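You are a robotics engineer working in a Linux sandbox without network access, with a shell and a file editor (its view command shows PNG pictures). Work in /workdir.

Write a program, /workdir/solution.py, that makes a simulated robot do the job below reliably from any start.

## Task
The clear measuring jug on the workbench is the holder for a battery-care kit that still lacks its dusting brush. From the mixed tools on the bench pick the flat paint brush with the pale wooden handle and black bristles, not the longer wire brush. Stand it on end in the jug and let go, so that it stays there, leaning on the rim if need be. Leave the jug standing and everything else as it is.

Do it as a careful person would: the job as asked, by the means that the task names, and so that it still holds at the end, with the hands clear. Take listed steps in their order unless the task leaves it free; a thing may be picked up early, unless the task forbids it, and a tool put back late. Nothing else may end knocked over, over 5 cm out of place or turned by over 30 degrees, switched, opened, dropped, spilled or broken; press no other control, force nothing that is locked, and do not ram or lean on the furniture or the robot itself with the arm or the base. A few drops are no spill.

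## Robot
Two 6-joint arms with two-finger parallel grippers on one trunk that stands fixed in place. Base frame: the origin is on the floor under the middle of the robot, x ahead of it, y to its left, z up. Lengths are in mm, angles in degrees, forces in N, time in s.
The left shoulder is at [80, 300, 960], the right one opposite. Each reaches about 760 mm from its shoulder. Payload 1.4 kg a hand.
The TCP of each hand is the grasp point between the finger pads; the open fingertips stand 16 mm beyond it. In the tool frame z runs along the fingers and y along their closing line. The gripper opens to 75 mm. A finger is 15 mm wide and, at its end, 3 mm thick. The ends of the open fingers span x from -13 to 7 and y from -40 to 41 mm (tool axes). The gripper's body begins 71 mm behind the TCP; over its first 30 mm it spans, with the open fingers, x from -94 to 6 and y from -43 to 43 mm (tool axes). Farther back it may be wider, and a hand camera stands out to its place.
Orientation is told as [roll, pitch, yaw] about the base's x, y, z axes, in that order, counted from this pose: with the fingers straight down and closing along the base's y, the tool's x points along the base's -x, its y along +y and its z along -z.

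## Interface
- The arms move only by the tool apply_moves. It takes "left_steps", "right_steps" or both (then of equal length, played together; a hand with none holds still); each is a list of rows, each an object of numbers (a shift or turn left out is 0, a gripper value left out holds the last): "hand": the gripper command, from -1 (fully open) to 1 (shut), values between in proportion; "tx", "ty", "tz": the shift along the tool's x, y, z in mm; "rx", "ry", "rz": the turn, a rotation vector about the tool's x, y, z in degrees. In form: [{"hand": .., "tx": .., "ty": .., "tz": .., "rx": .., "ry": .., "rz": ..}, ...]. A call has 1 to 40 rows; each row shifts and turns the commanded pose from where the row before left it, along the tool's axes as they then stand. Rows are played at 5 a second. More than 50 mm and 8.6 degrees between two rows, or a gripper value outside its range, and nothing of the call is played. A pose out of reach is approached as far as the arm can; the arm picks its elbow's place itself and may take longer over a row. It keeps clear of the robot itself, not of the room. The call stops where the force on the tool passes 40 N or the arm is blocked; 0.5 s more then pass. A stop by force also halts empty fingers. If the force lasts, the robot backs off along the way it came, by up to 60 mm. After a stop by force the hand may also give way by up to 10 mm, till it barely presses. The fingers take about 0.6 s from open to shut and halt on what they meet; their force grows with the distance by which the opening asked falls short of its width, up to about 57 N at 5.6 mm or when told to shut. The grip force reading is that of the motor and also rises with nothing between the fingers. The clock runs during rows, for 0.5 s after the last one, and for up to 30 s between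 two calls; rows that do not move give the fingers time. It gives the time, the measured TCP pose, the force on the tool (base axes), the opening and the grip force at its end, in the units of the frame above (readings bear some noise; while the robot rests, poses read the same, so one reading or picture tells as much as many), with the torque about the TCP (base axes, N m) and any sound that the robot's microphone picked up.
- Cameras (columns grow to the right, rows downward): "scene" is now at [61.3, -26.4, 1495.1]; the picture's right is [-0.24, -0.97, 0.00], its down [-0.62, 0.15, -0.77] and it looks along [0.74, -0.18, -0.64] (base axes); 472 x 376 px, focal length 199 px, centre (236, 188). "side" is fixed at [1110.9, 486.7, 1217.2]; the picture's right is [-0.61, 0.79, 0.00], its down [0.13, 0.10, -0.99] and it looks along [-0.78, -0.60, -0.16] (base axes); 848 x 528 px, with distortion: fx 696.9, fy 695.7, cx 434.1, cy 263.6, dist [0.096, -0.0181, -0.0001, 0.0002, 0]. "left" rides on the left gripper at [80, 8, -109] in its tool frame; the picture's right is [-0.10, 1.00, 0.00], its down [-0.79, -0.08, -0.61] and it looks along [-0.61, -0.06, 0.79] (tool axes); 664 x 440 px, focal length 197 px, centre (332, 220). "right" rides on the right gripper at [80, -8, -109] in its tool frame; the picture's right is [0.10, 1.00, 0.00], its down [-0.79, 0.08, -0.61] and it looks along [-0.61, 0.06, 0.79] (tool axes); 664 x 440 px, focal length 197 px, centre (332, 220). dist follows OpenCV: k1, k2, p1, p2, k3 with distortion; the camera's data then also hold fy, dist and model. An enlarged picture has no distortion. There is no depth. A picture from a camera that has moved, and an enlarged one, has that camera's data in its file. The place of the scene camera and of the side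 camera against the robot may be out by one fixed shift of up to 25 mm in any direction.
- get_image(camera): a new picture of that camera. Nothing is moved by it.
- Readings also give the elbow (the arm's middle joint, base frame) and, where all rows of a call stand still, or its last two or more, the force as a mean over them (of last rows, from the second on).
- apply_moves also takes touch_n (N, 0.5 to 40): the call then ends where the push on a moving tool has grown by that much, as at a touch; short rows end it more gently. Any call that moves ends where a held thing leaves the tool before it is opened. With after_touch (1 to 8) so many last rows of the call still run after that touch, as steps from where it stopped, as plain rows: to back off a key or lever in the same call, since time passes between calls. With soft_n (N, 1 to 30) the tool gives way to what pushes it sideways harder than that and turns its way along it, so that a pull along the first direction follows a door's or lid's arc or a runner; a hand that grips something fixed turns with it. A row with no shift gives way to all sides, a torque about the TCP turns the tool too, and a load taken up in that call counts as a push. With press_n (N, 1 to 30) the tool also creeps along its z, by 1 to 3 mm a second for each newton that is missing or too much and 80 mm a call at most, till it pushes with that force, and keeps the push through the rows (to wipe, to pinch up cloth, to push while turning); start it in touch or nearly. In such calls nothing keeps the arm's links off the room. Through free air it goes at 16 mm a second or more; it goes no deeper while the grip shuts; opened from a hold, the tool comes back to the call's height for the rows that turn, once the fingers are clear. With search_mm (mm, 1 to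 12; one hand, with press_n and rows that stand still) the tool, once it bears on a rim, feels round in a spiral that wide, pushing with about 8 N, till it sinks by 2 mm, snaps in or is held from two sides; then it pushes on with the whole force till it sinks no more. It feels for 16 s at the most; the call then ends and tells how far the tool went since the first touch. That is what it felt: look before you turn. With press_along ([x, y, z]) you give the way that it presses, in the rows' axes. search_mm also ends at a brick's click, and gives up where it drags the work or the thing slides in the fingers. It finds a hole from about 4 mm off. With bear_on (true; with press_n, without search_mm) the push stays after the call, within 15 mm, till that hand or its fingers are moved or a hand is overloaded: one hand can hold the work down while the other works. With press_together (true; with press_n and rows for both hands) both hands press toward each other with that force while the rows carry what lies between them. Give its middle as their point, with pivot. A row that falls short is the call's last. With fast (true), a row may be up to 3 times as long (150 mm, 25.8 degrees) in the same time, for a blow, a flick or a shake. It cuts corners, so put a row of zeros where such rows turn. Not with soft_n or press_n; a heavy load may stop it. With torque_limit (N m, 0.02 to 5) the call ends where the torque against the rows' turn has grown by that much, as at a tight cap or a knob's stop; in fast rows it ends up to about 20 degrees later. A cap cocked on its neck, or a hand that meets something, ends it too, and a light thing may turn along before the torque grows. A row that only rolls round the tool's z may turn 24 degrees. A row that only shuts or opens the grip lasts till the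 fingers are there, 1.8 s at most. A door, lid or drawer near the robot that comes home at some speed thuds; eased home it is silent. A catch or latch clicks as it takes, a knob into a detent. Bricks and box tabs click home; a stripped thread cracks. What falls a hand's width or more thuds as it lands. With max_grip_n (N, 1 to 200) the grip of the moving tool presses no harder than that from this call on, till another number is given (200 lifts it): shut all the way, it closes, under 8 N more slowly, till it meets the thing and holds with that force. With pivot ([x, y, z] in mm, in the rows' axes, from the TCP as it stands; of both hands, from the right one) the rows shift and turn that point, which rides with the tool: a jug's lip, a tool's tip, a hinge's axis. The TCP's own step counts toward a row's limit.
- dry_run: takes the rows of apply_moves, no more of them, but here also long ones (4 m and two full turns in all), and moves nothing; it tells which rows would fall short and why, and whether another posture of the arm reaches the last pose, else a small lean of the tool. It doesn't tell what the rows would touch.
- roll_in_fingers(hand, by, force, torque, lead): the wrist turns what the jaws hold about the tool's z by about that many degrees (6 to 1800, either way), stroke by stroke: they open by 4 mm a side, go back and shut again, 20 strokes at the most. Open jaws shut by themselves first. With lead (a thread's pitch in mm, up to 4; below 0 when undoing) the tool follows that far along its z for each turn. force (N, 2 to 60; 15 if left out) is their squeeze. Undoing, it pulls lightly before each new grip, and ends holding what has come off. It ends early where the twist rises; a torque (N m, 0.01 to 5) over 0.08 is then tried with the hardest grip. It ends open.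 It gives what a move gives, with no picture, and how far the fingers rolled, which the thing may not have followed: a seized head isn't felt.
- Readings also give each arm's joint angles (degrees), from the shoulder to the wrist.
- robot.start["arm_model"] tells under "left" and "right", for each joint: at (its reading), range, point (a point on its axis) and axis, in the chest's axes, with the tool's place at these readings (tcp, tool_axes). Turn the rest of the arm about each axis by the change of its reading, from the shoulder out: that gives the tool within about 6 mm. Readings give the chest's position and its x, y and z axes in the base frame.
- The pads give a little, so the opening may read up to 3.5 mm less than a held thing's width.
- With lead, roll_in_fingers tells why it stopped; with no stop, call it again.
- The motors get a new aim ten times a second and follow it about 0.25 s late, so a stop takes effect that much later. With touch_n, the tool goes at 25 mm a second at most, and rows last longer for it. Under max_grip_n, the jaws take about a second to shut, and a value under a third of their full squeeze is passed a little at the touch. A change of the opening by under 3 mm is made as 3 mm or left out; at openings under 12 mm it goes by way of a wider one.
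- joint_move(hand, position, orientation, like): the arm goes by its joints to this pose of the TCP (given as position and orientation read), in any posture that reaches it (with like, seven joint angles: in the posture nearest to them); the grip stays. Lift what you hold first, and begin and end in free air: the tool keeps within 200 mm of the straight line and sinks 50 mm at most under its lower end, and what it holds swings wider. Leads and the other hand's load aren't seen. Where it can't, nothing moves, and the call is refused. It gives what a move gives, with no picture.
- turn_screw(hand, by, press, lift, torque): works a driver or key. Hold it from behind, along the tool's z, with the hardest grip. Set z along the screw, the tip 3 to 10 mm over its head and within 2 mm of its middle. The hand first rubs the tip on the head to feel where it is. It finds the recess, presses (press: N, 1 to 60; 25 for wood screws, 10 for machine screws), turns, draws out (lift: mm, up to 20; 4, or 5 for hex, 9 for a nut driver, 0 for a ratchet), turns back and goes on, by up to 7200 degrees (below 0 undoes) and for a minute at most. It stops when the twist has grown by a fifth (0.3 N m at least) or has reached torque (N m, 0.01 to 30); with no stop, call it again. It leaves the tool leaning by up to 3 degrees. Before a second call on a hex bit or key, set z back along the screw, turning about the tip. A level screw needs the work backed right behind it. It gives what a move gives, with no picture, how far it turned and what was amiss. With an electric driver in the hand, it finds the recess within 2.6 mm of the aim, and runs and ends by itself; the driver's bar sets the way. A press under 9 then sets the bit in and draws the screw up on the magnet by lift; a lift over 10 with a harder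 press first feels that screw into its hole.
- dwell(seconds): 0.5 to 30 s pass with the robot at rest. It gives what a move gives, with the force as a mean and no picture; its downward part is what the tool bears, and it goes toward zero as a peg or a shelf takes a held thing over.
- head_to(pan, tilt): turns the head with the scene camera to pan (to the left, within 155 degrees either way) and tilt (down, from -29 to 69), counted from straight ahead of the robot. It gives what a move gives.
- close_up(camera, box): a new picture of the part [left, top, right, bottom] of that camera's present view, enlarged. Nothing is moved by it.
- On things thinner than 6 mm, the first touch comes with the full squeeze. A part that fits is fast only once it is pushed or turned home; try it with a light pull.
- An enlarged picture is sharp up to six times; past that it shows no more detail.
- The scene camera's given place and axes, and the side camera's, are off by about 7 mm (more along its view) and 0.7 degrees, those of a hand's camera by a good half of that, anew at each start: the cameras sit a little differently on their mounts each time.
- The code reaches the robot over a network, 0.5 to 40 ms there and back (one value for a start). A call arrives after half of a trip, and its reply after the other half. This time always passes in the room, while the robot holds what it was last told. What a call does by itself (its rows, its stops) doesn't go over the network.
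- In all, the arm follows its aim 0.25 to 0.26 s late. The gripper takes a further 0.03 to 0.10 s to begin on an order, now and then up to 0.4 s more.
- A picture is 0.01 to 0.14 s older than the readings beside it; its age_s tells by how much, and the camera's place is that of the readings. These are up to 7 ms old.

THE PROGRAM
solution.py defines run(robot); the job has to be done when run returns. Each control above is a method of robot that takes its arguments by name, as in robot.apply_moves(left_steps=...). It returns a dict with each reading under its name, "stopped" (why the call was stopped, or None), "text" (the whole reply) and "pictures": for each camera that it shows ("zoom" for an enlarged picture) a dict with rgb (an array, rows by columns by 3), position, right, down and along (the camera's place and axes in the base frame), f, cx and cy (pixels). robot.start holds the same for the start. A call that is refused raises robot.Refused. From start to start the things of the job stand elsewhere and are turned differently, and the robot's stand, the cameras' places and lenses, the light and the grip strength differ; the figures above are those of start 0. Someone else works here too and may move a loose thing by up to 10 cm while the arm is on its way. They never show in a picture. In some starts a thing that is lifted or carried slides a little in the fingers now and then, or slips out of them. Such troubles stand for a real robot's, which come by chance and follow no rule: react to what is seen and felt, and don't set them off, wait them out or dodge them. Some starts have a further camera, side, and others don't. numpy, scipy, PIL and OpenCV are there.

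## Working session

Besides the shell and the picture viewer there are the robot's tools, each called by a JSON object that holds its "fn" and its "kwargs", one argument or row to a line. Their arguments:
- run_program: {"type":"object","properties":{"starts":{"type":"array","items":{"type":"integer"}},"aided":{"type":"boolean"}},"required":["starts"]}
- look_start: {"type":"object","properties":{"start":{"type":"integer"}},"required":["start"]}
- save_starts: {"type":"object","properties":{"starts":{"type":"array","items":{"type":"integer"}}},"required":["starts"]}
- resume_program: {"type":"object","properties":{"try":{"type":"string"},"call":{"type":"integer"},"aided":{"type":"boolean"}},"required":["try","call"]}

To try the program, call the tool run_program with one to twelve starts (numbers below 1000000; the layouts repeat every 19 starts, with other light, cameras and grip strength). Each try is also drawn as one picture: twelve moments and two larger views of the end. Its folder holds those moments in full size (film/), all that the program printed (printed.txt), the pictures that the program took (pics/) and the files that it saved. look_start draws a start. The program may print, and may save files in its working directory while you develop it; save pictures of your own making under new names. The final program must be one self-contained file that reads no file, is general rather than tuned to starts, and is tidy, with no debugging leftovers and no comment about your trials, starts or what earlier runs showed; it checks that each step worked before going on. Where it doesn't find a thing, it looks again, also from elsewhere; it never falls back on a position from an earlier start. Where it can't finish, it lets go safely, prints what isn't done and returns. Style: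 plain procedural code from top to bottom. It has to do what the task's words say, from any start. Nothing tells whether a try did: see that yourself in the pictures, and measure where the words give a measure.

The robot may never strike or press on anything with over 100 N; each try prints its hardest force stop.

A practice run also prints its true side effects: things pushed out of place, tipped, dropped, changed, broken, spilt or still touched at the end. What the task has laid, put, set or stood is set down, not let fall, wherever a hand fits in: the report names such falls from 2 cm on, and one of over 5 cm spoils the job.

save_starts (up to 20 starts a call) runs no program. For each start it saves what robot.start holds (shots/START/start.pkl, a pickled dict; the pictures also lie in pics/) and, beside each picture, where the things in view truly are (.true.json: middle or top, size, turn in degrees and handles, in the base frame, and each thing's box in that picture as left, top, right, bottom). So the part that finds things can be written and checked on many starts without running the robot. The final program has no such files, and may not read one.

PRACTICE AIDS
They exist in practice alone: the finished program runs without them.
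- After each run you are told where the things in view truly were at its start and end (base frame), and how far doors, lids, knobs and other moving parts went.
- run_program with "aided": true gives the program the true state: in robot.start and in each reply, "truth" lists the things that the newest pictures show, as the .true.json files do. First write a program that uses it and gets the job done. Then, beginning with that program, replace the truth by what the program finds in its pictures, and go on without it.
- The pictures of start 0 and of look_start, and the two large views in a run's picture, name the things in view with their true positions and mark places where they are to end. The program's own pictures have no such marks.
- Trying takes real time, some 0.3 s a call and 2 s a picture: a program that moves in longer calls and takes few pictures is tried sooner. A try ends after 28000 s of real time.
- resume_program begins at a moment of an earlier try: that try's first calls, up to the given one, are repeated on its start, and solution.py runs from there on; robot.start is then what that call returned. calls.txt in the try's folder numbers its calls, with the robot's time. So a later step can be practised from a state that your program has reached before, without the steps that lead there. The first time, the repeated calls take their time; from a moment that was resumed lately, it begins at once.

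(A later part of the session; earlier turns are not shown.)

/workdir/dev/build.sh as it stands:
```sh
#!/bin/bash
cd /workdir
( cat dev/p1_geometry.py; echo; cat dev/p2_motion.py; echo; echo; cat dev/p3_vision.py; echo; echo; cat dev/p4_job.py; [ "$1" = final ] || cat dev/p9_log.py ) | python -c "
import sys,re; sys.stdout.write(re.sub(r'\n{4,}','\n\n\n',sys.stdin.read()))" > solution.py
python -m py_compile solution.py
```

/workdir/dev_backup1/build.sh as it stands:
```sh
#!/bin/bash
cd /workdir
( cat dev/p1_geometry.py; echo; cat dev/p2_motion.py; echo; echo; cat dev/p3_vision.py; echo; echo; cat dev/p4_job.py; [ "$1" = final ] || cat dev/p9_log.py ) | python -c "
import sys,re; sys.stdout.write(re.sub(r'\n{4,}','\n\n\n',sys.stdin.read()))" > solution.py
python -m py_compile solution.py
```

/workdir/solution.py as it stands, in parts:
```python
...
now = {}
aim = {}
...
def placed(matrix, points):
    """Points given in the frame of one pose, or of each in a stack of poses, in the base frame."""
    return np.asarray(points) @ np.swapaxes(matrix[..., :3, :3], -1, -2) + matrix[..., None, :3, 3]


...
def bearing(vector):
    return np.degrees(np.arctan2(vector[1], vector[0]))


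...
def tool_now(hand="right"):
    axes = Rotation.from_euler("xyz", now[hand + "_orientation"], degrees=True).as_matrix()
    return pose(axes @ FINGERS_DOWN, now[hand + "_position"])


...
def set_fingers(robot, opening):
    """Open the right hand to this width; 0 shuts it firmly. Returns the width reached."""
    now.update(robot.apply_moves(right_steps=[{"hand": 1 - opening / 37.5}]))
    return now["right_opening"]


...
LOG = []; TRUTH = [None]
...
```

```bash
cd /workdir; cat dev/p4_job.py; cat dev/p9_log.py
```

```text
# ---------------------------------------------------------------- planning

def grip_pose(station, facing, tilt, roll):
    """The tool in the brush frame, closing across the brush. Facing 1 has the hand's camera toward the bristles."""
    axes = turn(X, roll) @ np.diag([-facing, facing, -1.0]) @ turn(Y, tilt)
    return pose(axes, station * X - 7 * axes[:, 2])


def ease(tool):
    """How comfortably the right hand can come down to this pose and lift from it; below zero it can't."""
    return min(slack(tool) - 8, slack(shifted(tool, 45 * Z)) - 2, (hand_room(tool) - 12) / 2)


def margin(points):
    """The least distance of the points from the bench's edge and from the other things on it."""
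    return seen["free"][tuple(map_cells(points).T)].min(0)


def standing_grip(brush):
    """The best grip on the handle for standing the brush up, with its merit."""
    grips = [(grip_pose(HANDLE_GRIP, 1, tilt, roll), abs(tilt - 20) / 4 + abs(roll) / 2)
             for tilt in (20, 12) for roll in (0, -6, 6)]
    return max(((grip, min(ease(brush @ grip), 20) - cost) for grip, cost in grips), key=lambda choice: choice[1])


def shifting_grip(brush):
    """The best grip for merely moving the brush over the bench."""
    def merit(way):
        station, _, tilt, roll = way
        tool = brush @ grip_pose(*way)
        worth = min(ease(tool), 22) + min(margin(placed(tool, HAND_POINTS[:2])) - 9, 0) / 3
        return worth - abs(tilt) / 10 - abs(roll) - 5 * (station != FERRULE_GRIP)

    return grip_pose(*max(itertools.product((FERRULE_GRIP, HANDLE_GRIP), (1, -1), range(-35, 21, 5), (0, -5, 5)), key=merit))


def sliding_touch(brush):
    """The tool in the brush frame with its fingertips on top of the brush. It can lean out farther than for a grip."""
    choices = []
    for station, yaw, lean in itertools.product((35, 60, 80, 105, HANDLE_GRIP), range(-75, 76, 15), range(0, 51, 5)):
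        spot = placed(brush, [(station, 0, 8)])[0]
        axes = turn(Z, bearing(spot - SHOULDERS["right"]) + yaw) @ turn(Y, -lean) @ FINGERS_DOWN
        tool = pose(axes, spot - axes @ FINGERTIP)
        choices.append((tool, min(ease(tool), 20) - lean / 5 - abs(yaw) / 15 - abs(station - 80) / 10))
    return np.linalg.inv(brush) @ max(choices, key=lambda choice: choice[1])[0]


def resting_place(grip):
    """A free place on the bench where the brush can be laid from this grip and then be taken by its handle."""
    spots = [(x, y, BRUSH_LYING) for x in range(380, 640, 12) for y in range(-390, -100, 40)]
    places = level_poses(spots, range(0, 360, 15)) @ pose(np.eye(3), -110 * X)
    margins = margin(brush_points(places))
    handle = grip_pose(HANDLE_GRIP, 1, 20, 0)

    def merit(index):
        tool = places[index] @ grip
        worth = min(ease(tool) + 5, ease(places[index] @ handle), 0.7 * (margins[index] - 15), 25)
        return worth + 3 * min(ease(tool), 0) - angle(tool, aim["right"]) / 60

    return places[max(np.flatnonzero(margins >= min(15, margins.max())), key=merit)]


def standing(height, lean):
    """The brush with its foot at this height in the jug, its flat side leaning toward the right shoulder."""
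    outward = turn(Z, bearing(seen["jug"][:3, 3] - SHOULDERS["right"]))
    offset = max(FOOT_OFFSET, foot_offset(height, lean, 42))
    return pose(outward @ turn(Y, -90 - lean), seen["jug"][:3, 3] + outward @ [offset, 0, height])


def holding_pose(height, held):
    """The tool's pose for the brush at this height in the jug, leaning no more than the arm's reach asks for."""
    tools = [standing(height, lean) @ np.linalg.inv(held) for lean in np.arange(LEAN, 36, 2)]
    return max(tools, key=lambda tool: min(slack(tool), 18))


# ---------------------------------------------------------------- the job

def holding(robot):
    now.update(robot.dwell(seconds=0.5))
    return now["right_opening"] > EMPTY_GRIP


def foot_height(held):
    return (tool_now() @ held)[2, 3] - BENCH


def align_head(miss):
    """Shift all that the head camera has seen by what the hand's camera finds it to be off."""
    offset = pose(np.eye(3), miss * [1, 1, 0])
    seen["scene"], seen["jug"] = offset @ seen["scene"], offset @ seen["jug"]
    seen["free"] = np.roll(seen["free"], np.int32(miss[:2] / MAP_STEP), (0, 1))


def hover(robot, brush, grip):
    """Bring the open hand just over the brush, guided by its camera. Returns the tool's pose for the grip, or None."""
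    station, tool = station_of(grip), brush @ grip
    away = turn(Z, bearing(tool[:3, 3] - seen["jug"][:3, 3])) @ X
    lookouts = [shifted(tool, rise * Z + back * away) for back in (0, 25, 50) for rise in (100, 80, 60, 45)]
    if not swing(robot, max(lookouts, key=lambda lookout: min(slack(lookout) - 5, hand_room(lookout) - 45, 0))):
        return None
    from_hand, score = brush_from_hand(robot, brush, station, 1)
    if score < HAND_MATCH:
        return None
    miss = (placed(from_hand, [station * X]) - placed(brush, [station * X]))[0]
    align_head(np.clip(miss, -25, 25))
    if abs(miss[:2]).max() > 32:
        return None
    tool = levelled(from_hand, station) @ grip
    for tolerance in (7, 7, 7, 12):
        if ease(tool) < -4 or not settle(robot, shifted(tool, 28 * Z)):
            return None
        from_hand, score = brush_from_hand(robot, from_hand, station, 0.35)
        before, tool = tool, levelled(from_hand, station) @ grip
        if score < NEAR_MATCH or distance(before, tool) > 20:
            return None
        if np.linalg.norm((tool - tool_now())[:2, 3]) < tolerance and angle(before, tool) < 5:
            return tool
    return None


def draw_nearer(robot, brush, touch):
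    """Press the fingertips lightly on the brush and slide it over the bench, toward where it is easy to take."""
    tool = hover(robot, brush, touch)
    if tool is None:
        return
    pull = (HANDY_SPOT - tool[:3, 3]) * [1, 1, 0]
    pull *= min(1, 100 / np.linalg.norm(pull))
    set_fingers(robot, 16)
    lower(robot, shifted(tool, -20 * Z))
    go_straight(robot, shifted(aim["right"], pull - 6 * Z), stride=8)
    go_straight(robot, shifted(tool_now(), 45 * Z))


def pick_up(robot, brush, grip):
    """Take the brush with this grip and lift it a little. False if that didn't work."""
    tool = hover(robot, brush, grip)
    if tool is None:
        return False
    width = 2 * np.interp(station_of(grip), BRUSH_STATIONS, BRUSH_HALF_WIDTH)
    opening = min(width + 27, 75)
    set_fingers(robot, opening)
    lower(robot, shifted(tool, -20 * Z))
    for _ in range(3):
        excess = set_fingers(robot, 0) - width
        if abs(excess) < 6:
            go_straight(robot, shifted(tool_now(), 48 * Z), stride=12)
            return holding(robot)
        print(f"The fingers shut to {now['right_opening']:.0f} mm, not on the brush.")
        set_fingers(robot, opening)
        if excess < 0 or not settle(robot, shifted(tool_now(), 6 * Z)):
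            break
    return False


def lay_down(robot, held):
    """Lay the held brush flat on a free place."""
    grip = np.linalg.inv(held)
    tool = resting_place(grip) @ grip
    for _ in range(3):
        if swing(robot, shifted(tool, 45 * Z), held=held) and settle(robot, shifted(tool, 25 * Z)) or not holding(robot):
            break
    lower(robot, shifted(tool, -25 * Z))


def line_up(robot, held):
    """Bring the held brush upright over the jug's mouth. Returns its pose in the tool frame, or None."""
    if not swing(robot, holding_pose(JUG_HEIGHT + 65, held), held=held) or not holding(robot):
        return None
    held, pivoting = brush_in_hand(robot, held), 5
    for _ in range(6):
        held = brush_over_jug(robot, held, pivoting) if holding(robot) else None
        if held is None:
            return None
        goal, pivoting = holding_pose(JUG_HEIGHT + 20, held), 2.5
        if slack(goal) < 0 or hand_room(holding_pose(TAPE_TOP, held)) < 5:
            return None
        if distance(tool_now() @ held, goal @ held) < 8 and angle(tool_now(), goal) < 6:
            return held
        settle(robot, goal)
    return None


def set_down(robot, held):
    """Lower the lined-up brush into the jug. True if its foot has come to rest there."""
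    if not settle(robot, holding_pose(110, held)):
        return False
    for _ in range(3):
        inside = brush_over_jug(robot, held, 2)
        held = held if inside is None else inside
        if not holding(robot) or foot_height(held) > 65 and not settle(robot, holding_pose(50, held)):
            return False
        lower(robot, holding_pose(TAPE_TOP, held))
        if foot_height(held) < TAPE_TOP + 8:
            return holding(robot)
    return False


def let_go(robot):
    """Ease the fingers open, so that the brush settles against the rim, and draw them back."""
    for opening in (36, 45, 75):
        set_fingers(robot, opening)
    go_straight(robot, shifted(aim["right"], 25 * Z - 100 * aim["right"][:3, 2]), stride=12)


def stand_in_jug(robot, held):
    """Stand the held brush in the jug and let go. False if it slipped out or had to be laid down again."""
    lined_up = line_up(robot, held)
    rests = lined_up is not None and set_down(robot, lined_up)
    if rests or not holding(robot):
        let_go(robot)
        return rests
    print("The brush can't be set into the jug as it is held.")
    if lined_up is not None:
        go_straight(robot, holding_pose(JUG_HEIGHT + 30, lined_up), stride=12)
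    lay_down(robot, brush_in_hand(robot, held))
    return False


def work(robot):
    """Try until the brush stands in the jug. Returns what kept it from that, or None."""
    for _ in range(14):
        set_fingers(robot, 75)
        park(robot, "right")
        park(robot, "left")
        brush = survey(robot)
        if seen["jug"] is None:
            return "the jug wasn't found"
        if brush is None:
            if brush_stands(robot):
                return None
            brush = search_with_hands(robot)
        if brush is None:
            return "the paint brush is seen neither on the bench nor standing in the jug"
        seen["free"] = free_bench(seen["overview"], brush)
        grip, merit = standing_grip(brush)
        if merit >= 2:
            watch_jug(robot)
            if pick_up(robot, brush, grip) and stand_in_jug(robot, np.linalg.inv(grip)) and brush_stands(robot):
                return None
            continue
        grip, touch = shifting_grip(brush), sliding_touch(brush)
        if max(ease(brush @ grip), ease(brush @ touch)) < -4:
            return "the paint brush is out of reach"
        if ease(brush @ grip) < min(ease(brush @ touch), 6):
            draw_nearer(robot, brush, touch)
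        elif pick_up(robot, brush, grip):
            lay_down(robot, np.linalg.inv(grip))
    return "every attempt failed"


def run(robot):
    now.update(robot.start)
    aim.update({hand: tool_now(hand) for hand in SHOULDERS})
    trouble = work(robot)
    set_fingers(robot, 75)
    park(robot, "right")
    park(robot, "left")
    print(f"Not done: {trouble}." if trouble else "The brush stands in the jug.")


# ---- development logging
import pickle, inspect
np.set_printoptions(precision=1, suppress=True, linewidth=200)
LOG = []; TRUTH = [None]
def true_brush(truth):
    b = next((t for t in truth or [] if t['name'] == 'paint brush'), None)
    if b is None: return None
    c = np.array(b['centre']); x = np.array(b['handles'][0]) - c; x /= np.linalg.norm(x)
    return c - 110 * x, x
class Spy:
    def __init__(self, robot): self.r = robot; self.start = robot.start; self.Refused = robot.Refused
    def __getattr__(self, name):
        def call(**kw):
            r = getattr(self.r, name)(**kw)
            if name in ('get_image', 'close_up'): TRUTH[0] = r.get('truth')
            return r
        return call
_look, _best, _run, _lower, _let_go = look, best_pose, run, lower, let_go
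def look(robot, camera, *a):
    p = _look(robot, camera, *a)
    LOG.append(dict(tag=inspect.stack()[1].function, cam=camera, pic={k: v for k, v in p.items() if k != 'tones'}, truth=TRUTH[0], tool=tool_now(), left=tool_now('left'),
                    opening=now['right_opening'], seen={k: v for k, v in seen.items() if k != 'free'}, fits=[], time=now['time']))
    return p
def best_pose(match, guess, spread, pivot=(0, 0, 0)):
    P, s = _best(match, guess, spread, pivot); who = inspect.stack()[1].function
    LOG[-1]['fits'].append(dict(who=who, guess=guess, spread=spread, pivot=pivot, pose=P, score=s))
    if who in ('brush_from_hand', 'brush_in_hand', 'brush_over_jug', 'brush_stands'):
        line = '%3.0f %s %.2f' % (now['time'], who[6:], s); D = np.linalg.inv(guess) @ P
        line += ' d%s' % np.r_[placed(D, [pivot])[0] - pivot, Rotation.from_matrix(D[:3, :3]).as_rotvec(degrees=True)].round().astype(int)
        if who in ('brush_over_jug', 'brush_stands'):
            R = turn(Z, bearing(seen['jug'][:3, 3] - SHOULDERS['right']))
            line += ' foot%s ax%s' % (((P[:3, 3] - seen['jug'][:3, 3]) @ R).round(), (P[:3, 0] @ R * 57.3)[:2].round()) + ' J' + '/'.join('%.0f' % (100 * f['score']) for e in LOG[-2:] for f in e['fits'] if f['who'] == 'look_at_jug') + true_state()
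        print(line)
    return P, s
def true_state():
    t = true_brush(TRUTH[0]); j = next((t for t in TRUTH[0] or [] if 'jug' in t['name']), None)
    if t is None or j is None: return ''
    J = np.array(j['centre']) - turn(Z, j['yaw']) @ [15, 0, 72]; R = turn(Z, bearing(J - SHOULDERS['right']))
    return ' TRUE foot%s ax%s' % (((t[0] - J) @ R).round(), (t[1] @ R * 57.3)[:2].round())
def lower(robot, goal):
    _lower(robot, goal); print('%3.0f lower' % now['time'], (tool_now()[:3, 3] - goal[:3, 3]).round())
def let_go(robot):
    look(robot, 'left', seen['jug'][:3, 3] + 150 * Z, 260); print('release', true_state()); _let_go(robot)
_pick_up = pick_up
def pick_up(robot, brush, grip):
    print('%3.0f pick' % now['time'], placed(brush, [110 * X])[0, :2].round(), round(bearing(brush[:3, 0])), 's', round(station_of(grip)), 'z', (grip[:3, 2] * 57.3)[:2].round(), 'ease %.0f' % ease(brush @ grip), '/'.join('%.0f' % (100 * max(f['score'] for f in e['fits'])) for e in LOG[-3:] if e['fits']))
    r = _pick_up(robot, brush, grip); print('   picked', r, now['right_opening']); return r
_draw = draw_nearer
def draw_nearer(robot, brush, touch):
    print('%3.0f slide' % now['time'], placed(brush, [110 * X])[0, :2].round(), round(bearing(brush[:3, 0])), 's', round(placed(touch, [FINGERTIP])[0, 0]), 'lean %.0f' % np.degrees(np.arccos(-touch[2, 2])), 'ease %.0f' % ease(brush @ touch))
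    _draw(robot, brush, touch)
def run(robot):
    try: _run(Spy(robot))
    finally: pickle.dump(LOG, open('log.pkl', 'wb'))
```

```bash
cd /workdir; dev/build.sh; wc -l solution.py; tail -5 solution.py; ls runs | tail -20
```

```text
935 solution.py
    print('%3.0f slide' % now['time'], placed(brush, [110 * X])[0, :2].round(), round(bearing(brush[:3, 0])), 's', round(placed(touch, [FINGERTIP])[0, 0]), 'lean %.0f' % np.degrees(np.arccos(-touch[2, 2])), 'ease %.0f' % ease(brush @ touch))
    _draw(robot, brush, touch)
def run(robot):
    try: _run(Spy(robot))
    finally: pickle.dump(LOG, open('log.pkl', 'wb'))
014_start6
015_start1
015_start10
015_start5
015_start7
015_start8
015_start9
016_start12
016_start14
016_start15
016_start16
016_start17
016_start18
017_start14
018_start11
018_start13
018_start16
018_start4
019_start13
019_start4
```

{"fn": "run_program", "kwargs": {
  "starts": [108,111,114,116,117,118]
}}

```text
start 108: the program ran to its end; ended at 192 s after 177 calls; force stops 0; side effects: none; picture: runs/020_start108/film.png
truly, at the start (base frame, mm): paint brush middle [572.0, -137.0, 828.0], turned -82.0 degrees; measuring jug middle [580.0, 85.0, 892.0], turned -90.0 degrees; cross screwdriver middle [470.0, 170.0, 835.0], turned -90.0 degrees; insulating tape middle [610.0, 250.0, 829.0], turned -90.0 degrees; insulating tape middle [580.0, 100.0, 833.0], turned -90.0 degrees; right bench drawer middle [641.0, -387.0, 701.0], slid to 0.0 (shut 0.0, open 360.0); right red link clamp middle [715.0, -261.0, 827.0], turned 90.0 degrees; left red link clamp middle [715.0, 241.0, 827.0], turned -90.0 degrees; middle bench drawer middle [641.0, 180.0, 701.0], slid to 0.0 (shut 0.0, open 360.0); wing nut of the black inverter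 clamp middle [723.0, -349.0, 827.0], turned to 0.0 degrees (shut 0.0, open 180.0); wing nut of the right red link clamp middle [732.0, -291.0, 828.0], turned to -0.0 degrees (shut 0.0, open 180.0); black inverter clamp middle [740.0, -379.0, 827.0], turned -90.0 degrees; right black link clamp middle [785.0, -261.0, 827.0], turned 90.0 degrees; multimeter dial middle [785.0, 365.0, 861.0], turned to 0.0 degrees (shut -50.0, open 50.0); left black link clamp middle [785.0, 241.0, 827.0], turned -90.0 degrees; wing nut of the right black link clamp middle [802.0, -291.0, 828.0], turned to -0.0 degrees (shut 0.0, open 180.0)
truly, at the end (base frame, mm): paint brush middle [563.0, 88.0, 919.0], turned 37.0 degrees; measuring jug middle [580.0, 85.0, 892.0], turned -90.0 degrees; cross screwdriver middle [470.0, 170.0, 835.0], turned -90.0 degrees; insulating tape middle [610.0, 250.0, 829.0], turned -90.0 degrees; wing nut of the black inverter clamp middle [723.0, -349.0, 827.0], turned to 0.0 degrees (shut 0.0, open 180.0); black inverter clamp middle [740.0, -379.0, 827.0], turned -90.0 degrees; right bench drawer middle [641.0, -387.0, 701.0], slid to 0.0 (shut 0.0, open 360.0); right red link clamp middle [715.0, -261.0, 827.0], turned 90.0 degrees; wing nut of the right red link clamp middle [732.0, -291.0, 828.0], turned to -0.0 degrees (shut 0.0, open 180.0); left red link clamp middle [715.0, 241.0, 827.0], turned -90.0 degrees; multimeter dial middle [785.0, 365.0, 861.0], turned to 0.0 degrees (shut -50.0, open 50.0); insulating tape middle [570.0, 93.0, 833.0], turned -92.0 degrees
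truly, parts that move: right bench drawer slides from 0 (shut) to 360 (open) mm: 0 at the start, 0 to 0 on the way, 0 at the end; middle bench drawer slides from 0 (shut) to 360 (open) mm: 0 at the start, 0 to 0 on the way, 0 at the end; wing nut of the black inverter clamp turns from 0 (shut) to 180 (open) degrees: 0 at the start, 0 to 0 on the way, 0 at the end; wing nut of the right red link clamp turns from 0 (shut) to 180 (open) degrees: -0 at the start, -0 to -0 on the way, -0 at the end; multimeter dial turns from -50 (shut) to 50 (open) degrees: 0 at the start, 0 to 0 on the way, 0 at the end; wing nut of the right black link clamp turns from 0 (shut) to 180 (open) degrees: -0 at the start, -0 to -0 on the way, -0 at the end; wing nut of the left red link clamp turns from 0 (shut) to 180 (open) degrees: 0 at the start, 0 to 0 on the way, 0 at the end; wing nut of the left black link clamp turns from 0 (shut) to 180 (open) degrees: 0 at the start, 0 to 0 on the way, 0 at the end
 10 pick [ 559. -125.] 97 s 78 z [15. -5.] ease 13 61/78/75
 17 from_hand 0.74 d[ -9 -32  15  -2  -3   0]
   picked False 75.1
 23 slide [ 584. -130.] 97 s 80 lean 25 ease 21
 32 from_hand 0.77 d[ 7 -1  4 -3 -3  1]
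 36 from_hand 0.76 d[-2  6  0 -1  0 -1]
 42 lower [ 1.  0. 25.]
 55 pick [ 560. -207.] 96 s 78 z [ 0. -5.] ease 13 61/78/76
 63 from_hand 0.68 d[-9  0  7 -2 -7  3]
 65 from_hand 0.68 d[ 0  5  3  0  0 -1]
 73 lower [-0. -0. 16.]
   picked True 50.2
 87 lower [-2.  0. 28.]
104 pick [ 533. -303.] 104 s 176 z [-20.   0.] ease 17 61/78/72
110 from_hand 0.72 d[ 4 12  0  0  2  1]
114 from_hand 0.73 d[-2  5 -2  0 -1 -1]
122 lower [ 1. -0. 27.]
   picked True 29.9
138 in_hand 0.68 d[ 1  3 -5  1  2  0]
139 over_jug 0.67 d[-27 -11  -6  -1   1   1] foot[ -7. -15. 183.] ax[-10.   2.] J74/67
144 over_jug 0.62 d[-2  1  1 -1  0  0] foot[-18.   1. 160.] ax[-12.   0.] J71/64
150 over_jug 0.63 d[ 0  1 -1 -1  1  0] foot[-14.  -0. 166.] ax[-12.   0.] J71/64
156 over_jug 0.63 d[ 0  0  1 -1  0  0] foot[-16.   0. 106.] ax[-12.  -0.] J69/63
163 lower [ 0.  1. 18.]
163 over_jug 0.52 d[ 3 -2  0 -1 -1  1] foot[-10.  -4.  43.] ax[-15.   1.] J55/65
170 lower [1. 1. 2.]
release 
183 stands 0.74 d[-11  -7  -2 -22  -5   4] foot[ 37. -15.  24.] ax[-32.   6.] J79/63
The brush stands in the jug.

start 111: the program ran to its end; ended at 149 s after 133 calls; force stops 0; side effects: none; picture: runs/020_start111/film.png
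truly, at the start (base frame, mm): paint brush middle [557.0, -177.0, 828.0], turned -113.0 degrees; measuring jug middle [630.0, 85.0, 892.0], turned -90.0 degrees; cross screwdriver middle [520.0, 170.0, 835.0], turned -90.0 degrees; insulating tape middle [660.0, 250.0, 829.0], turned -90.0 degrees; insulating tape middle [630.0, 100.0, 833.0], turned -90.0 degrees; wing nut of the left red link clamp middle [748.0, 270.0, 827.0], turned to 0.0 degrees (shut 0.0, open 180.0); right bench drawer middle [691.0, -387.0, 701.0], slid to 0.0 (shut 0.0, open 360.0); middle bench drawer middle [691.0, 180.0, 701.0], slid to 0.0 (shut 0.0, open 360.0); left red link clamp middle [765.0, 241.0, 827.0], turned -90.0 degrees; right red link clamp middle [765.0, -261.0, 827.0], turned 90.0 degrees; wing nut of the black inverter clamp middle [773.0, -349.0, 827.0], turned to 0.0 degrees (shut 0.0, open 180.0); black inverter clamp middle [790.0, -379.0, 827.0], turned -90.0 degrees; wing nut of the left black link clamp middle [818.0, 270.0, 827.0], turned to 0.0 degrees (shut 0.0, open 180.0); multimeter dial middle [835.0, 365.0, 861.0], turned to 0.0 degrees (shut -50.0, open 50.0); left black link clamp middle [835.0, 241.0, 827.0], turned -90.0 degrees; right black link clamp middle [835.0, -261.0, 827.0], turned 90.0 degrees
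truly, at the end (base frame, mm): paint brush middle [594.0, 73.0, 949.0], turned 36.0 degrees; measuring jug middle [630.0, 85.0, 892.0], turned -90.0 degrees; cross screwdriver middle [520.0, 170.0, 835.0], turned -90.0 degrees; insulating tape middle [660.0, 250.0, 829.0], turned -90.0 degrees; wing nut of the black inverter clamp middle [773.0, -349.0, 827.0], turned to 0.0 degrees (shut 0.0, open 180.0); wing nut of the left red link clamp middle [748.0, 270.0, 827.0], turned to 0.0 degrees (shut 0.0, open 180.0); right bench drawer middle [691.0, -387.0, 701.0], slid to 0.0 (shut 0.0, open 360.0)
truly, parts that move: wing nut of the left red link clamp turns from 0 (shut) to 180 (open) degrees: 0 at the start, 0 to 0 on the way, 0 at the end; right bench drawer slides from 0 (shut) to 360 (open) mm: 0 at the start, 0 to 0 on the way, 0 at the end; middle bench drawer slides from 0 (shut) to 360 (open) mm: 0 at the start, 0 to 0 on the way, 0 at the end; wing nut of the black inverter clamp turns from 0 (shut) to 180 (open) degrees: 0 at the start, 0 to 0 on the way, 0 at the end; wing nut of the left black link clamp turns from 0 (shut) to 180 (open) degrees: 0 at the start, 0 to 0 on the way, 0 at the end; multimeter dial turns from -50 (shut) to 50 (open) degrees: 0 at the start, 0 to 0 on the way, 0 at the end; wing nut of the right red link clamp turns from 0 (shut) to 180 (open) degrees: -0 at the start, -0 to -0 on the way, -0 at the end; wing nut of the right black link clamp turns from 0 (shut) to 180 (open) degrees: -0 at the start, -0 to -0 on the way, -0 at the end
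 10 pick [ 568. -176.] 67 s 78 z [24.  0.] ease 27 64/81/79
 18 from_hand 0.70 d[-14  12  -1   3   1   0]
 23 from_hand 0.69 d[ 0 -4 -2  0  0 -1]
 33 lower [ 1.  1. 25.]
   picked True 50.4
 52 lower [ 1.  1. 28.]
 72 pick [ 521. -350.] 90 s 176 z [-20.  -6.] ease 21 64/82/74
 78 from_hand 0.76 d[ 0 -1  6  1 -1  1]
 80 from_hand 0.69 d[ 0 -3 -1  0  1  0]
 88 lower [ 0.  0. 19.]
   picked True 28.3
104 in_hand 0.67 d[ 0 -1 -1 -1  2 -1]
105 over_jug 0.71 d[14  7  2  2 -4  1] foot[-16.   1. 218.] ax[-15.   1.] J81/65
110 over_jug 0.64 d[0 3 0 1 0 1] foot[-10.  -0. 165.] ax[-14.   1.] J71/64
115 over_jug 0.64 d[-2  0  1  1  0  0] foot[-14.  -1. 107.] ax[-13.   0.] J66/63
126 lower [ 0. -0. -1.]
release 
141 stands 0.78 d[ 5 -1  4 29  1  1] foot[-11.  -1.  30.] ax[-17.  -1.] J78/62
The brush stands in the jug.

start 114: the program ran to its end; ended at 234 s after 199 calls; force stops 0; side effects: none; picture: runs/020_start114/film.png
truly, at the start (base frame, mm): paint brush middle [578.0, -195.0, 828.0], turned 169.0 degrees; measuring jug middle [630.0, 135.0, 892.0], turned -90.0 degrees; cross screwdriver middle [520.0, 220.0, 835.0], turned -90.0 degrees; insulating tape middle [660.0, 300.0, 829.0], turned -90.0 degrees; insulating tape middle [630.0, 150.0, 833.0], turned -90.0 degrees; right bench drawer middle [691.0, -337.0, 701.0], slid to 0.0 (shut 0.0, open 360.0); middle bench drawer middle [691.0, 230.0, 701.0], slid to 0.0 (shut 0.0, open 360.0); left red link clamp middle [765.0, 291.0, 827.0], turned -90.0 degrees; wing nut of the black inverter clamp middle [773.0, -299.0, 827.0], turned to 0.0 degrees (shut 0.0, open 180.0); right red link clamp middle [765.0, -211.0, 827.0], turned 90.0 degrees; wing nut of the right red link clamp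 middle [782.0, -241.0, 828.0], turned to -0.0 degrees (shut 0.0, open 180.0); black inverter clamp middle [790.0, -329.0, 827.0], turned -90.0 degrees; left black link clamp middle [835.0, 291.0, 827.0], turned -90.0 degrees; right black link clamp middle [835.0, -211.0, 827.0], turned 90.0 degrees
truly, at the end (base frame, mm): paint brush middle [595.0, 121.0, 949.0], turned 38.0 degrees; measuring jug middle [630.0, 135.0, 892.0], turned -90.0 degrees; cross screwdriver middle [520.0, 220.0, 835.0], turned -90.0 degrees; insulating tape middle [660.0, 300.0, 829.0], turned -90.0 degrees; insulating tape middle [630.0, 150.0, 833.0], turned -90.0 degrees; right bench drawer middle [691.0, -337.0, 701.0], slid to 0.0 (shut 0.0, open 360.0); left red link clamp middle [765.0, 291.0, 827.0], turned -90.0 degrees; wing nut of the black inverter clamp middle [773.0, -299.0, 827.0], turned to 0.0 degrees (shut 0.0, open 180.0)
truly, parts that move: right bench drawer slides from 0 (shut) to 360 (open) mm: 0 at the start, 0 to 0 on the way, 0 at the end; middle bench drawer slides from 0 (shut) to 360 (open) mm: 0 at the start, 0 to 0 on the way, 0 at the end; wing nut of the black inverter clamp turns from 0 (shut) to 180 (open) degrees: 0 at the start, 0 to 0 on the way, 0 at the end; wing nut of the right red link clamp turns from 0 (shut) to 180 (open) degrees: -0 at the start, -0 to -0 on the way, -0 at the end; wing nut of the left red link clamp turns from 0 (shut) to 180 (open) degrees: 0 at the start, 0 to 0 on the way, 0 at the end; wing nut of the right black link clamp turns from 0 (shut) to 180 (open) degrees: -0 at the start, -0 to -0 on the way, -0 at the end; wing nut of the left black link clamp turns from 0 (shut) to 180 (open) degrees: 0 at the start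, 0 to 0 on the way, 0 at the end; multimeter dial turns from -50 (shut) to 50 (open) degrees: 0 at the start, 0 to 0 on the way, 0 at the end
 10 pick [ 590. -206.] -10 s 78 z [20.  0.] ease 32 63/82/72
 17 from_hand 0.71 d[-2 18  4  3 -4 -2]
 20 from_hand 0.41 d[-97 -32   4  -1  -1   0]
   picked False 75.0
 28 pick [ 629. -268.] -10 s 78 z [24.  0.] ease 29 64/83/78
 35 from_hand 0.76 d[-2 -3  7  1 -3 -2]
 38 from_hand 0.72 d[-2 -4  0  0  0  0]
 46 lower [ 1. -1. 22.]
The right hand stopped short: stopped in row 7 (right hand): the held thing left the tool; the commanded pose is now the measured one
   picked False 0.0
 57 pick [ 622. -278.] -9 s 78 z [24.  0.] ease 33 64/82/79
 64 from_hand 0.77 d[-1 -1  7  2 -3 -2]
 68 from_hand 0.73 d[ 0 -2 -1  0 -1  0]
 76 lower [ 0. -0. 22.]
   picked True 50.3
 95 lower [ 1.  0. 33.]
112 pick [ 543. -264.] -87 s 176 z [-12.   6.] ease 15 64/83/75
116 from_hand 0.61 d[11 -6  6  2  0 -3]
119 from_hand 0.64 d[ 3 -2 -1  0  0  0]
129 lower [ 1.  0. 21.]
   picked False 0.0
158 pick [ 533. -279.] -89 s 176 z [-12.   6.] ease 18 64/83/76
162 from_hand 0.60 d[ 2  1  6  1  1 -3]
164 from_hand 0.63 d[-1 -2 -4  0  0  0]
174 lower [ 1. -0. 24.]
   picked True 29.9
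192 in_hand 0.61 d[ 1  0 -2 -1 -7 -1]
194 over_jug 0.67 d[-26 -17  -1   3   3   2] foot[ 14. -19. 188.] ax[-18.   1.] J82/67
198 over_jug 0.64 d[-1 -3  1  3 -1 -1] foot[-13.  -3. 164.] ax[-14.  -0.] J76/64
203 over_jug 0.64 d[-1  0 -1  2  0  2] foot[-14.  -4. 106.] ax[-13.   2.] J76/65
212 lower [-1.  0. -0.]
release 
225 stands 0.81 d[ 4 -1  4 28  1  1] foot[-10.   0.  28.] ax[-17.  -1.] J79/63
The brush stands in the jug.

start 116: the program ran to its end; ended at 148 s after 124 calls; force stops 0; side effects: none; picture: runs/020_start116/film.png
truly, at the start (base frame, mm): paint brush middle [529.0, -140.0, 828.0], turned -161.0 degrees; measuring jug middle [530.0, 35.0, 892.0], turned -90.0 degrees; cross screwdriver middle [420.0, 120.0, 835.0], turned -90.0 degrees; insulating tape middle [560.0, 200.0, 829.0], turned -90.0 degrees; wing nut of the left red link clamp middle [648.0, 220.0, 827.0], turned to 0.0 degrees (shut 0.0, open 180.0); right red link clamp middle [665.0, -311.0, 827.0], turned 90.0 degrees; insulating tape middle [530.0, 50.0, 833.0], turned -90.0 degrees; left red link clamp middle [665.0, 191.0, 827.0], turned -90.0 degrees; wing nut of the black inverter clamp middle [673.0, -399.0, 827.0], turned to 0.0 degrees (shut 0.0, open 180.0); right bench drawer middle [591.0, -437.0, 701.0], slid to 0.0 (shut 0.0, open 360.0); middle bench drawer middle [591.0, 130.0, 701.0], slid to 0.0 (shut 0.0, open 360.0); black inverter clamp middle [690.0, -429.0, 827.0], turned -90.0 degrees; wing nut of the left black link clamp middle [718.0, 220.0, 827.0], turned to 0.0 degrees (shut 0.0, open 180.0); multimeter dial middle [735.0, 315.0, 861.0], turned to 0.0 degrees (shut -50.0, open 50.0); right black link clamp middle [735.0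, -311.0, 827.0], turned 90.0 degrees; left black link clamp middle [735.0, 191.0, 827.0], turned -90.0 degrees
truly, at the end (base frame, mm): paint brush middle [494.0, 21.0, 951.0], turned 38.0 degrees; measuring jug middle [530.0, 35.0, 892.0], turned -90.0 degrees; wing nut of the black inverter clamp middle [673.0, -399.0, 827.0], turned to 0.0 degrees (shut 0.0, open 180.0); black inverter clamp middle [690.0, -429.0, 827.0], turned -90.0 degrees; right red link clamp middle [665.0, -311.0, 827.0], turned 90.0 degrees; wing nut of the right red link clamp middle [682.0, -341.0, 828.0], turned to -0.0 degrees (shut 0.0, open 180.0); insulating tape middle [560.0, 200.0, 829.0], turned -90.0 degrees; right bench drawer middle [591.0, -437.0, 701.0], slid to 0.0 (shut 0.0, open 360.0); cross screwdriver middle [420.0, 120.0, 835.0], turned -90.0 degrees; wing nut of the left red link clamp middle [648.0, 220.0, 827.0], turned to 0.0 degrees (shut 0.0, open 180.0); multimeter dial middle [735.0, 315.0, 861.0], turned to 0.0 degrees (shut -50.0, open 50.0); right black link clamp middle [735.0, -311.0, 827.0], turned 90.0 degrees; left red link clamp middle [665.0, 191.0, 827.0], turned -90.0 degrees; multimeter middle [766.0, 315.0, 837.0], turned -90.0 degrees
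truly, parts that move: wing nut of the left red link clamp turns from 0 (shut) to 180 (open) degrees: 0 at the start, 0 to 0 on the way, 0 at the end; wing nut of the black inverter clamp turns from 0 (shut) to 180 (open) degrees: 0 at the start, 0 to 0 on the way, 0 at the end; right bench drawer slides from 0 (shut) to 360 (open) mm: 0 at the start, 0 to 0 on the way, 0 at the end; middle bench drawer slides from 0 (shut) to 360 (open) mm: 0 at the start, 0 to 0 on the way, 0 at the end; wing nut of the left black link clamp turns from 0 (shut) to 180 (open) degrees: 0 at the start, 0 to 0 on the way, 0 at the end; multimeter dial turns from -50 (shut) to 50 (open) degrees: 0 at the start, 0 to 0 on the way, 0 at the end; wing nut of the right red link clamp turns from 0 (shut) to 180 (open) degrees: -0 at the start, -0 to -0 on the way, -0 at the end; wing nut of the right black link clamp turns from 0 (shut) to 180 (open) degrees: -0 at the start, -0 to -0 on the way, -0 at the end
 10 pick [ 541. -137.] 19 s 78 z [33.  0.] ease 9 63/75/77
 17 from_hand 0.77 d[-8  6  4  3 -1 -3]
 20 from_hand 0.66 d[-2 -2 -1  0  0  0]
 27 lower [-0.  1. 23.]
   picked True 50.3
 46 lower [ 1. -0. 27.]
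 66 pick [ 457. -261.] 90 s 176 z [-12.   0.] ease 13 63/75/71
 72 from_hand 0.73 d[-8  0  4  0  1 -2]
 75 from_hand 0.72 d[ 3  3 -1  0  0  0]
 84 lower [ 1.  0. 21.]
   picked True 30.1
100 in_hand 0.61 d[ 0 -2 -1 -1  8 -1]
101 over_jug 0.62 d[-13 -22  -8   1   0   0] foot[-25. -24. 180.] ax[-5. -1.] J71/56
107 over_jug 0.58 d[-1  4  2  1 -1  1] foot[-13.   3. 161.] ax[-14.   1.] J68/65
112 over_jug 0.56 d[ 1  4 -1  1  0  1] foot[-11.   1. 109.] ax[-14.   1.] J60/65
125 lower [ 0.  1. -0.]
release 
139 stands 0.68 d[ 4  2 -1  6  1 -2] foot[-24.   2.  25.] ax[-14.   0.] J70/65
The brush stands in the jug.

start 117: the program ran to its end; ended at 163 s after 143 calls; force stops 0; side effects: none; picture: runs/020_start117/film.png
truly, at the start (base frame, mm): paint brush middle [595.0, -251.0, 828.0], turned -18.0 degrees; measuring jug middle [630.0, 85.0, 892.0], turned -90.0 degrees; cross screwdriver middle [520.0, 170.0, 835.0], turned -90.0 degrees; insulating tape middle [660.0, 250.0, 829.0], turned -90.0 degrees; insulating tape middle [630.0, 100.0, 833.0], turned -90.0 degrees; right bench drawer middle [691.0, -387.0, 701.0], slid to 0.0 (shut 0.0, open 360.0); middle bench drawer middle [691.0, 180.0, 701.0], slid to 0.0 (shut 0.0, open 360.0); right red link clamp middle [765.0, -261.0, 827.0], turned 90.0 degrees; left red link clamp middle [765.0, 241.0, 827.0], turned -90.0 degrees; wing nut of the black inverter clamp middle [773.0, -349.0, 827.0], turned to 0.0 degrees (shut 0.0, open 180.0); wing nut of the right red link clamp middle [782.0, -291.0, 828.0], turned to -0.0 degrees (shut 0.0, open 180.0); black inverter clamp middle [790.0, -379.0, 827.0], turned -90.0 degrees; right black link clamp middle [835.0, -261.0, 827.0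], turned 90.0 degrees; multimeter dial middle [835.0, 365.0, 861.0], turned to 0.0 degrees (shut -50.0, open 50.0); left black link clamp middle [835.0, 241.0, 827.0], turned -90.0 degrees
truly, at the end (base frame, mm): paint brush middle [613.0, 89.0, 919.0], turned 35.0 degrees; measuring jug middle [630.0, 85.0, 892.0], turned -90.0 degrees; cross screwdriver middle [520.0, 170.0, 835.0], turned -90.0 degrees; insulating tape middle [660.0, 250.0, 829.0], turned -90.0 degrees; wing nut of the black inverter clamp middle [773.0, -349.0, 827.0], turned to 0.0 degrees (shut 0.0, open 180.0); right bench drawer middle [691.0, -387.0, 701.0], slid to 0.0 (shut 0.0, open 360.0); black inverter clamp middle [790.0, -379.0, 827.0], turned -90.0 degrees
truly, parts that move: right bench drawer slides from 0 (shut) to 360 (open) mm: 0 at the start, 0 to 0 on the way, 0 at the end; middle bench drawer slides from 0 (shut) to 360 (open) mm: 0 at the start, 0 to 0 on the way, 0 at the end; wing nut of the black inverter clamp turns from 0 (shut) to 180 (open) degrees: 0 at the start, 0 to 0 on the way, 0 at the end; wing nut of the right red link clamp turns from 0 (shut) to 180 (open) degrees: -0 at the start, -0 to -0 on the way, -0 at the end; multimeter dial turns from -50 (shut) to 50 (open) degrees: 0 at the start, 0 to 0 on the way, 0 at the end; wing nut of the left red link clamp turns from 0 (shut) to 180 (open) degrees: 0 at the start, 0 to 0 on the way, 0 at the end; wing nut of the right black link clamp turns from 0 (shut) to 180 (open) degrees: -0 at the start, -0 to -0 on the way, -0 at the end; wing nut of the left black link clamp turns from 0 (shut) to 180 (open) degrees: 0 at the start, 0 to 0 on the way, 0 at the end
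 10 pick [ 612. -244.] 163 s 78 z [-33.   0.] ease 25 60/77/68
 17 from_hand 0.75 d[21 11 11  2 -4  1]
 20 from_hand 0.65 d[ 19 -60  -2   1   2   2]
   picked False 75.1
 27 pick [ 594. -185.] 165 s 78 z [-33.   0.] ease 29 61/77/69
 35 from_hand 0.73 d[ 1  1 10  1 -4  1]
 39 from_hand 0.65 d[ 0 -1 -3  0  1  1]
 50 lower [ 0.  0. 17.]
   picked True 50.3
 67 lower [ 3. -1. 29.]
 84 pick [ 558. -352.] 104 s 176 z [-20.   0.] ease 18 61/77/71
 90 from_hand 0.77 d[-4 -4  4  0  3  3]
 93 from_hand 0.77 d[-1 -1 -1  0  0  0]
101 lower [-0.  0. 20.]
   picked True 29.9
118 in_hand 0.65 d[0 2 0 0 4 2]
119 over_jug 0.67 d[-4  4 -3 -1 -1 -2] foot[-23.  -1. 198.] ax[-10.   1.] J73/67
124 over_jug 0.64 d[ 0  1  1  0 -1  0] foot[-16.   1. 165.] ax[-13.  -0.] J71/65
128 over_jug 0.62 d[-1 -2 -1  3 -1  0] foot[ -8.  -0. 108.] ax[-15.  -0.] J69/64
140 lower [-0.  0.  1.]
release 
154 stands 0.77 d[  1  -6  -2 -24  -3   3] foot[ 41. -11.  13.] ax[-32.   4.] J77/63
The brush stands in the jug.

start 118: the program ran to its end; ended at 260 s after 210 calls; force stops 0; side effects: none; picture: runs/020_start118/film.png
truly, at the start (base frame, mm): paint brush middle [577.0, -230.0, 828.0], turned 82.0 degrees; measuring jug middle [580.0, 85.0, 892.0], turned -90.0 degrees; cross screwdriver middle [470.0, 170.0, 835.0], turned -90.0 degrees; insulating tape middle [610.0, 250.0, 829.0], turned -90.0 degrees; insulating tape middle [580.0, 100.0, 833.0], turned -90.0 degrees; right bench drawer middle [641.0, -387.0, 701.0], slid to 0.0 (shut 0.0, open 360.0); right red link clamp middle [715.0, -261.0, 827.0], turned 90.0 degrees; middle bench drawer middle [641.0, 180.0, 701.0], slid to 0.0 (shut 0.0, open 360.0); left red link clamp middle [715.0, 241.0, 827.0],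 turned -90.0 degrees; wing nut of the black inverter clamp middle [723.0, -349.0, 827.0], turned to 0.0 degrees (shut 0.0, open 180.0); wing nut of the right red link clamp middle [732.0, -291.0, 828.0], turned to -0.0 degrees (shut 0.0, open 180.0); black inverter clamp middle [740.0, -379.0, 827.0], turned -90.0 degrees; wing nut of the left black link clamp middle [768.0, 270.0, 827.0], turned to 0.0 degrees (shut 0.0, open 180.0); right black link clamp middle [785.0, -261.0, 827.0], turned 90.0 degrees; multimeter dial middle [785.0, 365.0, 861.0], turned to 0.0 degrees (shut -50.0, open 50.0); left black link clamp middle [785.0, 241.0, 827.0], turned -90.0 degrees
truly, at the end (base frame, mm): paint brush middle [564.0, 88.0, 919.0], turned 37.0 degrees; measuring jug middle [580.0, 85.0, 892.0], turned -90.0 degrees; cross screwdriver middle [470.0, 170.0, 835.0], turned -90.0 degrees; insulating tape middle [610.0, 250.0, 829.0], turned -90.0 degrees; wing nut of the black inverter clamp middle [723.0, -349.0, 827.0], turned to 0.0 degrees (shut 0.0, open 180.0); black inverter clamp middle [740.0, -379.0, 827.0], turned -90.0 degrees; right bench drawer middle [641.0, -387.0, 701.0], slid to 0.0 (shut 0.0, open 360.0); right red link clamp middle [715.0, -261.0, 827.0], turned 90.0 degrees; wing nut of the right red link clamp middle [732.0, -291.0, 828.0], turned to -0.0 degrees (shut 0.0, open 180.0); left red link clamp middle [715.0, 241.0, 827.0], turned -90.0 degrees; multimeter dial middle [785.0, 365.0, 861.0], turned to 0.0 degrees (shut -50.0, open 50.0); insulating tape middle [570.0, 94.0, 833.0], turned -92.0 degrees
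truly, parts that move: right bench drawer slides from 0 (shut) to 360 (open) mm: 0 at the start, 0 to 0 on the way, 0 at the end; middle bench drawer slides from 0 (shut) to 360 (open) mm: 0 at the start, 0 to 0 on the way, 0 at the end; wing nut of the black inverter clamp turns from 0 (shut) to 180 (open) degrees: 0 at the start, 0 to 0 on the way, 0 at the end; wing nut of the right red link clamp turns from 0 (shut) to 180 (open) degrees: -0 at the start, -0 to -0 on the way, -0 at the end; wing nut of the left black link clamp turns from 0 (shut) to 180 (open) degrees: 0 at the start, 0 to 0 on the way, 0 at the end; multimeter dial turns from -50 (shut) to 50 (open) degrees: 0 at the start, 0 to 0 on the way, 0 at the end; wing nut of the left red link clamp turns from 0 (shut) to 180 (open) degrees: 0 at the start, 0 to 0 on the way, 0 at the end; wing nut of the right black link clamp turns from 0 (shut) to 180 (open) degrees: -0 at the start, -0 to -0 on the way, -0 at the end
 20 pick [ 577. -242.] -98 s 176 z [-20.   6.] ease 19 65/78/77
 24 from_hand 0.73 d[-10   1  13   0   3   1]
 30 from_hand 0.51 d[ -7 -19   2   0   0   0]
   picked False 75.0
 44 slide [ 607. -285.] -99 s 80 lean 30 ease 31
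 52 from_hand 0.79 d[-4  1 11  4 -1  0]
 56 from_hand 0.74 d[ 1 -3  0  1  0  0]
 65 lower [ 3.  1. 17.]
 77 pick [ 565. -300.] -81 s 78 z [5. 5.] ease 17 65/78/80
 87 from_hand 0.77 d[-2  5  8  1 -2  0]
 90 from_hand 0.76 d[ 3 -4  3  0 -1  0]
 98 lower [ 0.  1. 13.]
   picked True 50.2
113 lower [-0. -2. 28.]
132 pick [ 532. -310.] -105 s 176 z [-20.   0.] ease 17 65/78/77
137 from_hand 0.73 d[11 -4 14  0  1  0]
140 from_hand 0.76 d[ 5 -3 -2  0  1  0]
150 lower [ 0.  0. 15.]
The right hand stopped short: stopped in row 8 (right hand): the held thing left the tool; the commanded pose is now the measured one
   picked False 0.0
181 pick [ 523. -325.] -102 s 176 z [-20.   6.] ease 23 65/78/78
185 from_hand 0.69 d[0 0 8 0 3 1]
188 from_hand 0.72 d[ 2 -3  0  0  0  0]
197 lower [ 1.  0. 19.]
   picked True 29.8
216 in_hand 0.69 d[ 2 -1  2 -1  5  0]
217 over_jug 0.69 d[-25 -14 -11   3   0  -2] foot[-15. -11. 168.] ax[-8. -2.] J72/64
222 over_jug 0.65 d[-2  2  2 -1 -1  1] foot[-16.   1. 161.] ax[-13.   1.] J72/63
226 over_jug 0.65 d[ 1  1 -2  2  1  0] foot[-12.   1. 166.] ax[-13.  -0.] J73/63
229 over_jug 0.61 d[ 0 -1  1  1  0  1] foot[-13.  -6. 108.] ax[-14.   1.] J69/62
238 lower [ 0.  0. -1.]
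release 
251 stands 0.76 d[-20  -6  -1 -16  -4  -1] foot[37. -3. 12.] ax[-31.   1.] J80/62
The brush stands in the jug.
```

View /workdir/runs/020_start118/film.png

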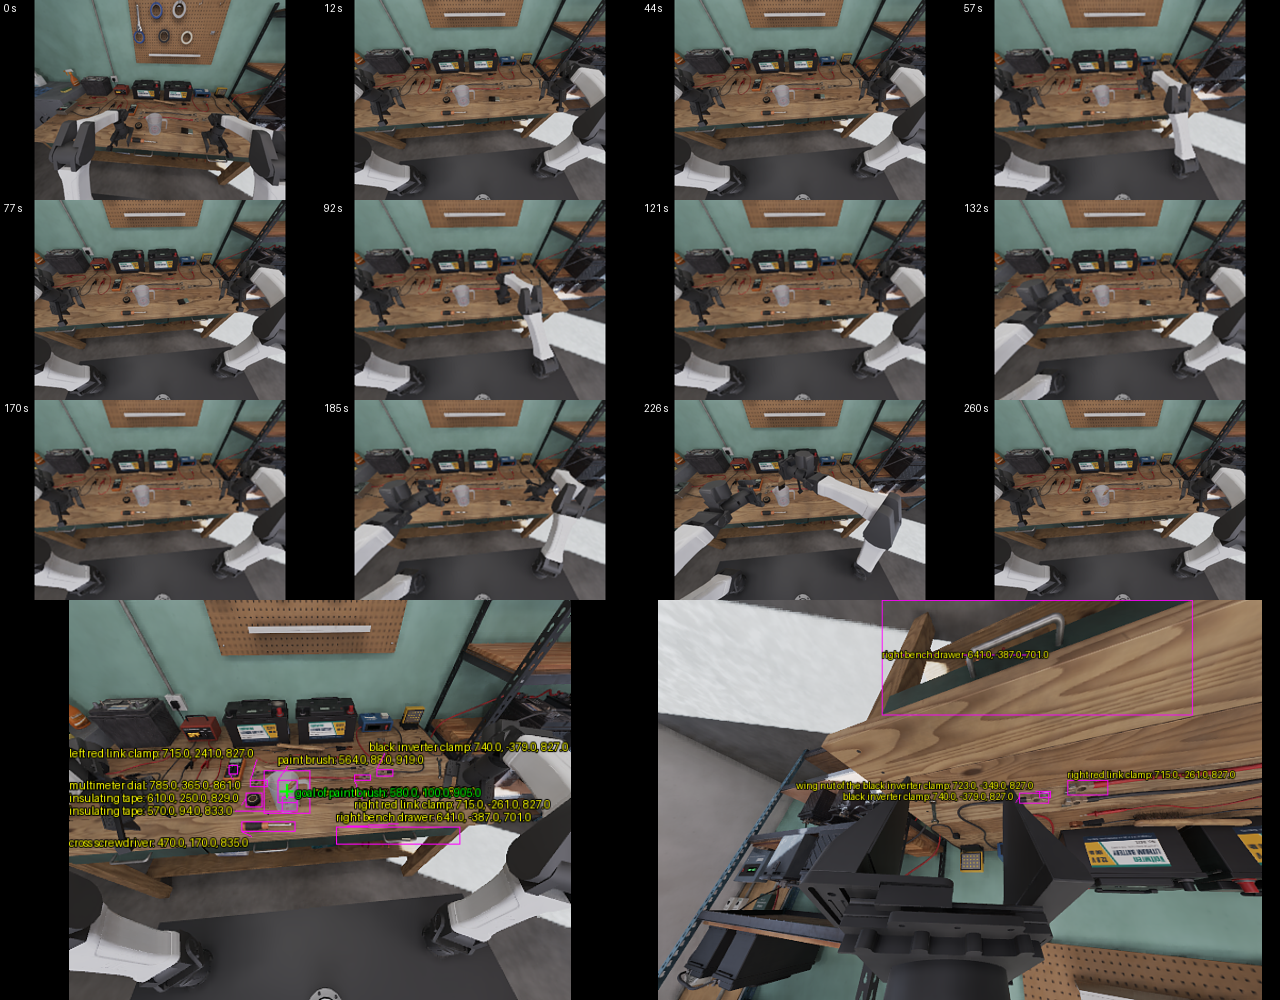

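```bash
cd /workdir; dev/build.sh; cat >> solution.py <<'EOF'


# ---- experiment: first survey is blind to the brush; the first carry to the jug loses the brush
_survey, _play = survey, play
STATE = dict(blind=True, drop=True)
def survey(robot):
    b = _survey(robot)
    if STATE['blind']:
        STATE['blind'] = False; print('BLIND; head saw', placed(b, [110 * X])[0, :2].round(), round(bearing(b[:3, 0]))); return None
    return b
_search = search_with_hands
def search_with_hands(robot):
    b = _search(robot); print('%3.0f hands saw' % now['time'], None if b is None else (placed(b, [110 * X])[0, :2].round(), round(bearing(b[:3, 0]))), '/'.join('%.0f' % (100 * max(f['score'] for f in e['fits'])) for e in LOG[-2:] if e['fits'])); return b
def play(robot, path, hand='right'):
    callers = [s.function for s in inspect.stack()[1:3]]
    if STATE['drop'] and callers == ['swing', 'line_up']:
        STATE['drop'] = False
        share = [0.45, 0.55, 0.65][int(abs(robot.start['left_position'][0] * 10)) % 3]
        _play(robot, path[:int(share * len(path))], hand); set_fingers(robot, 75); set_fingers(robot, 0)
        print('DROP at', share, tool_now()[:3, 3].round()); aim[hand] = tool_now(); return False
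    return _play(robot, path, hand)
EOF
python -m py_compile solution.py
```

```text
(no output)
```

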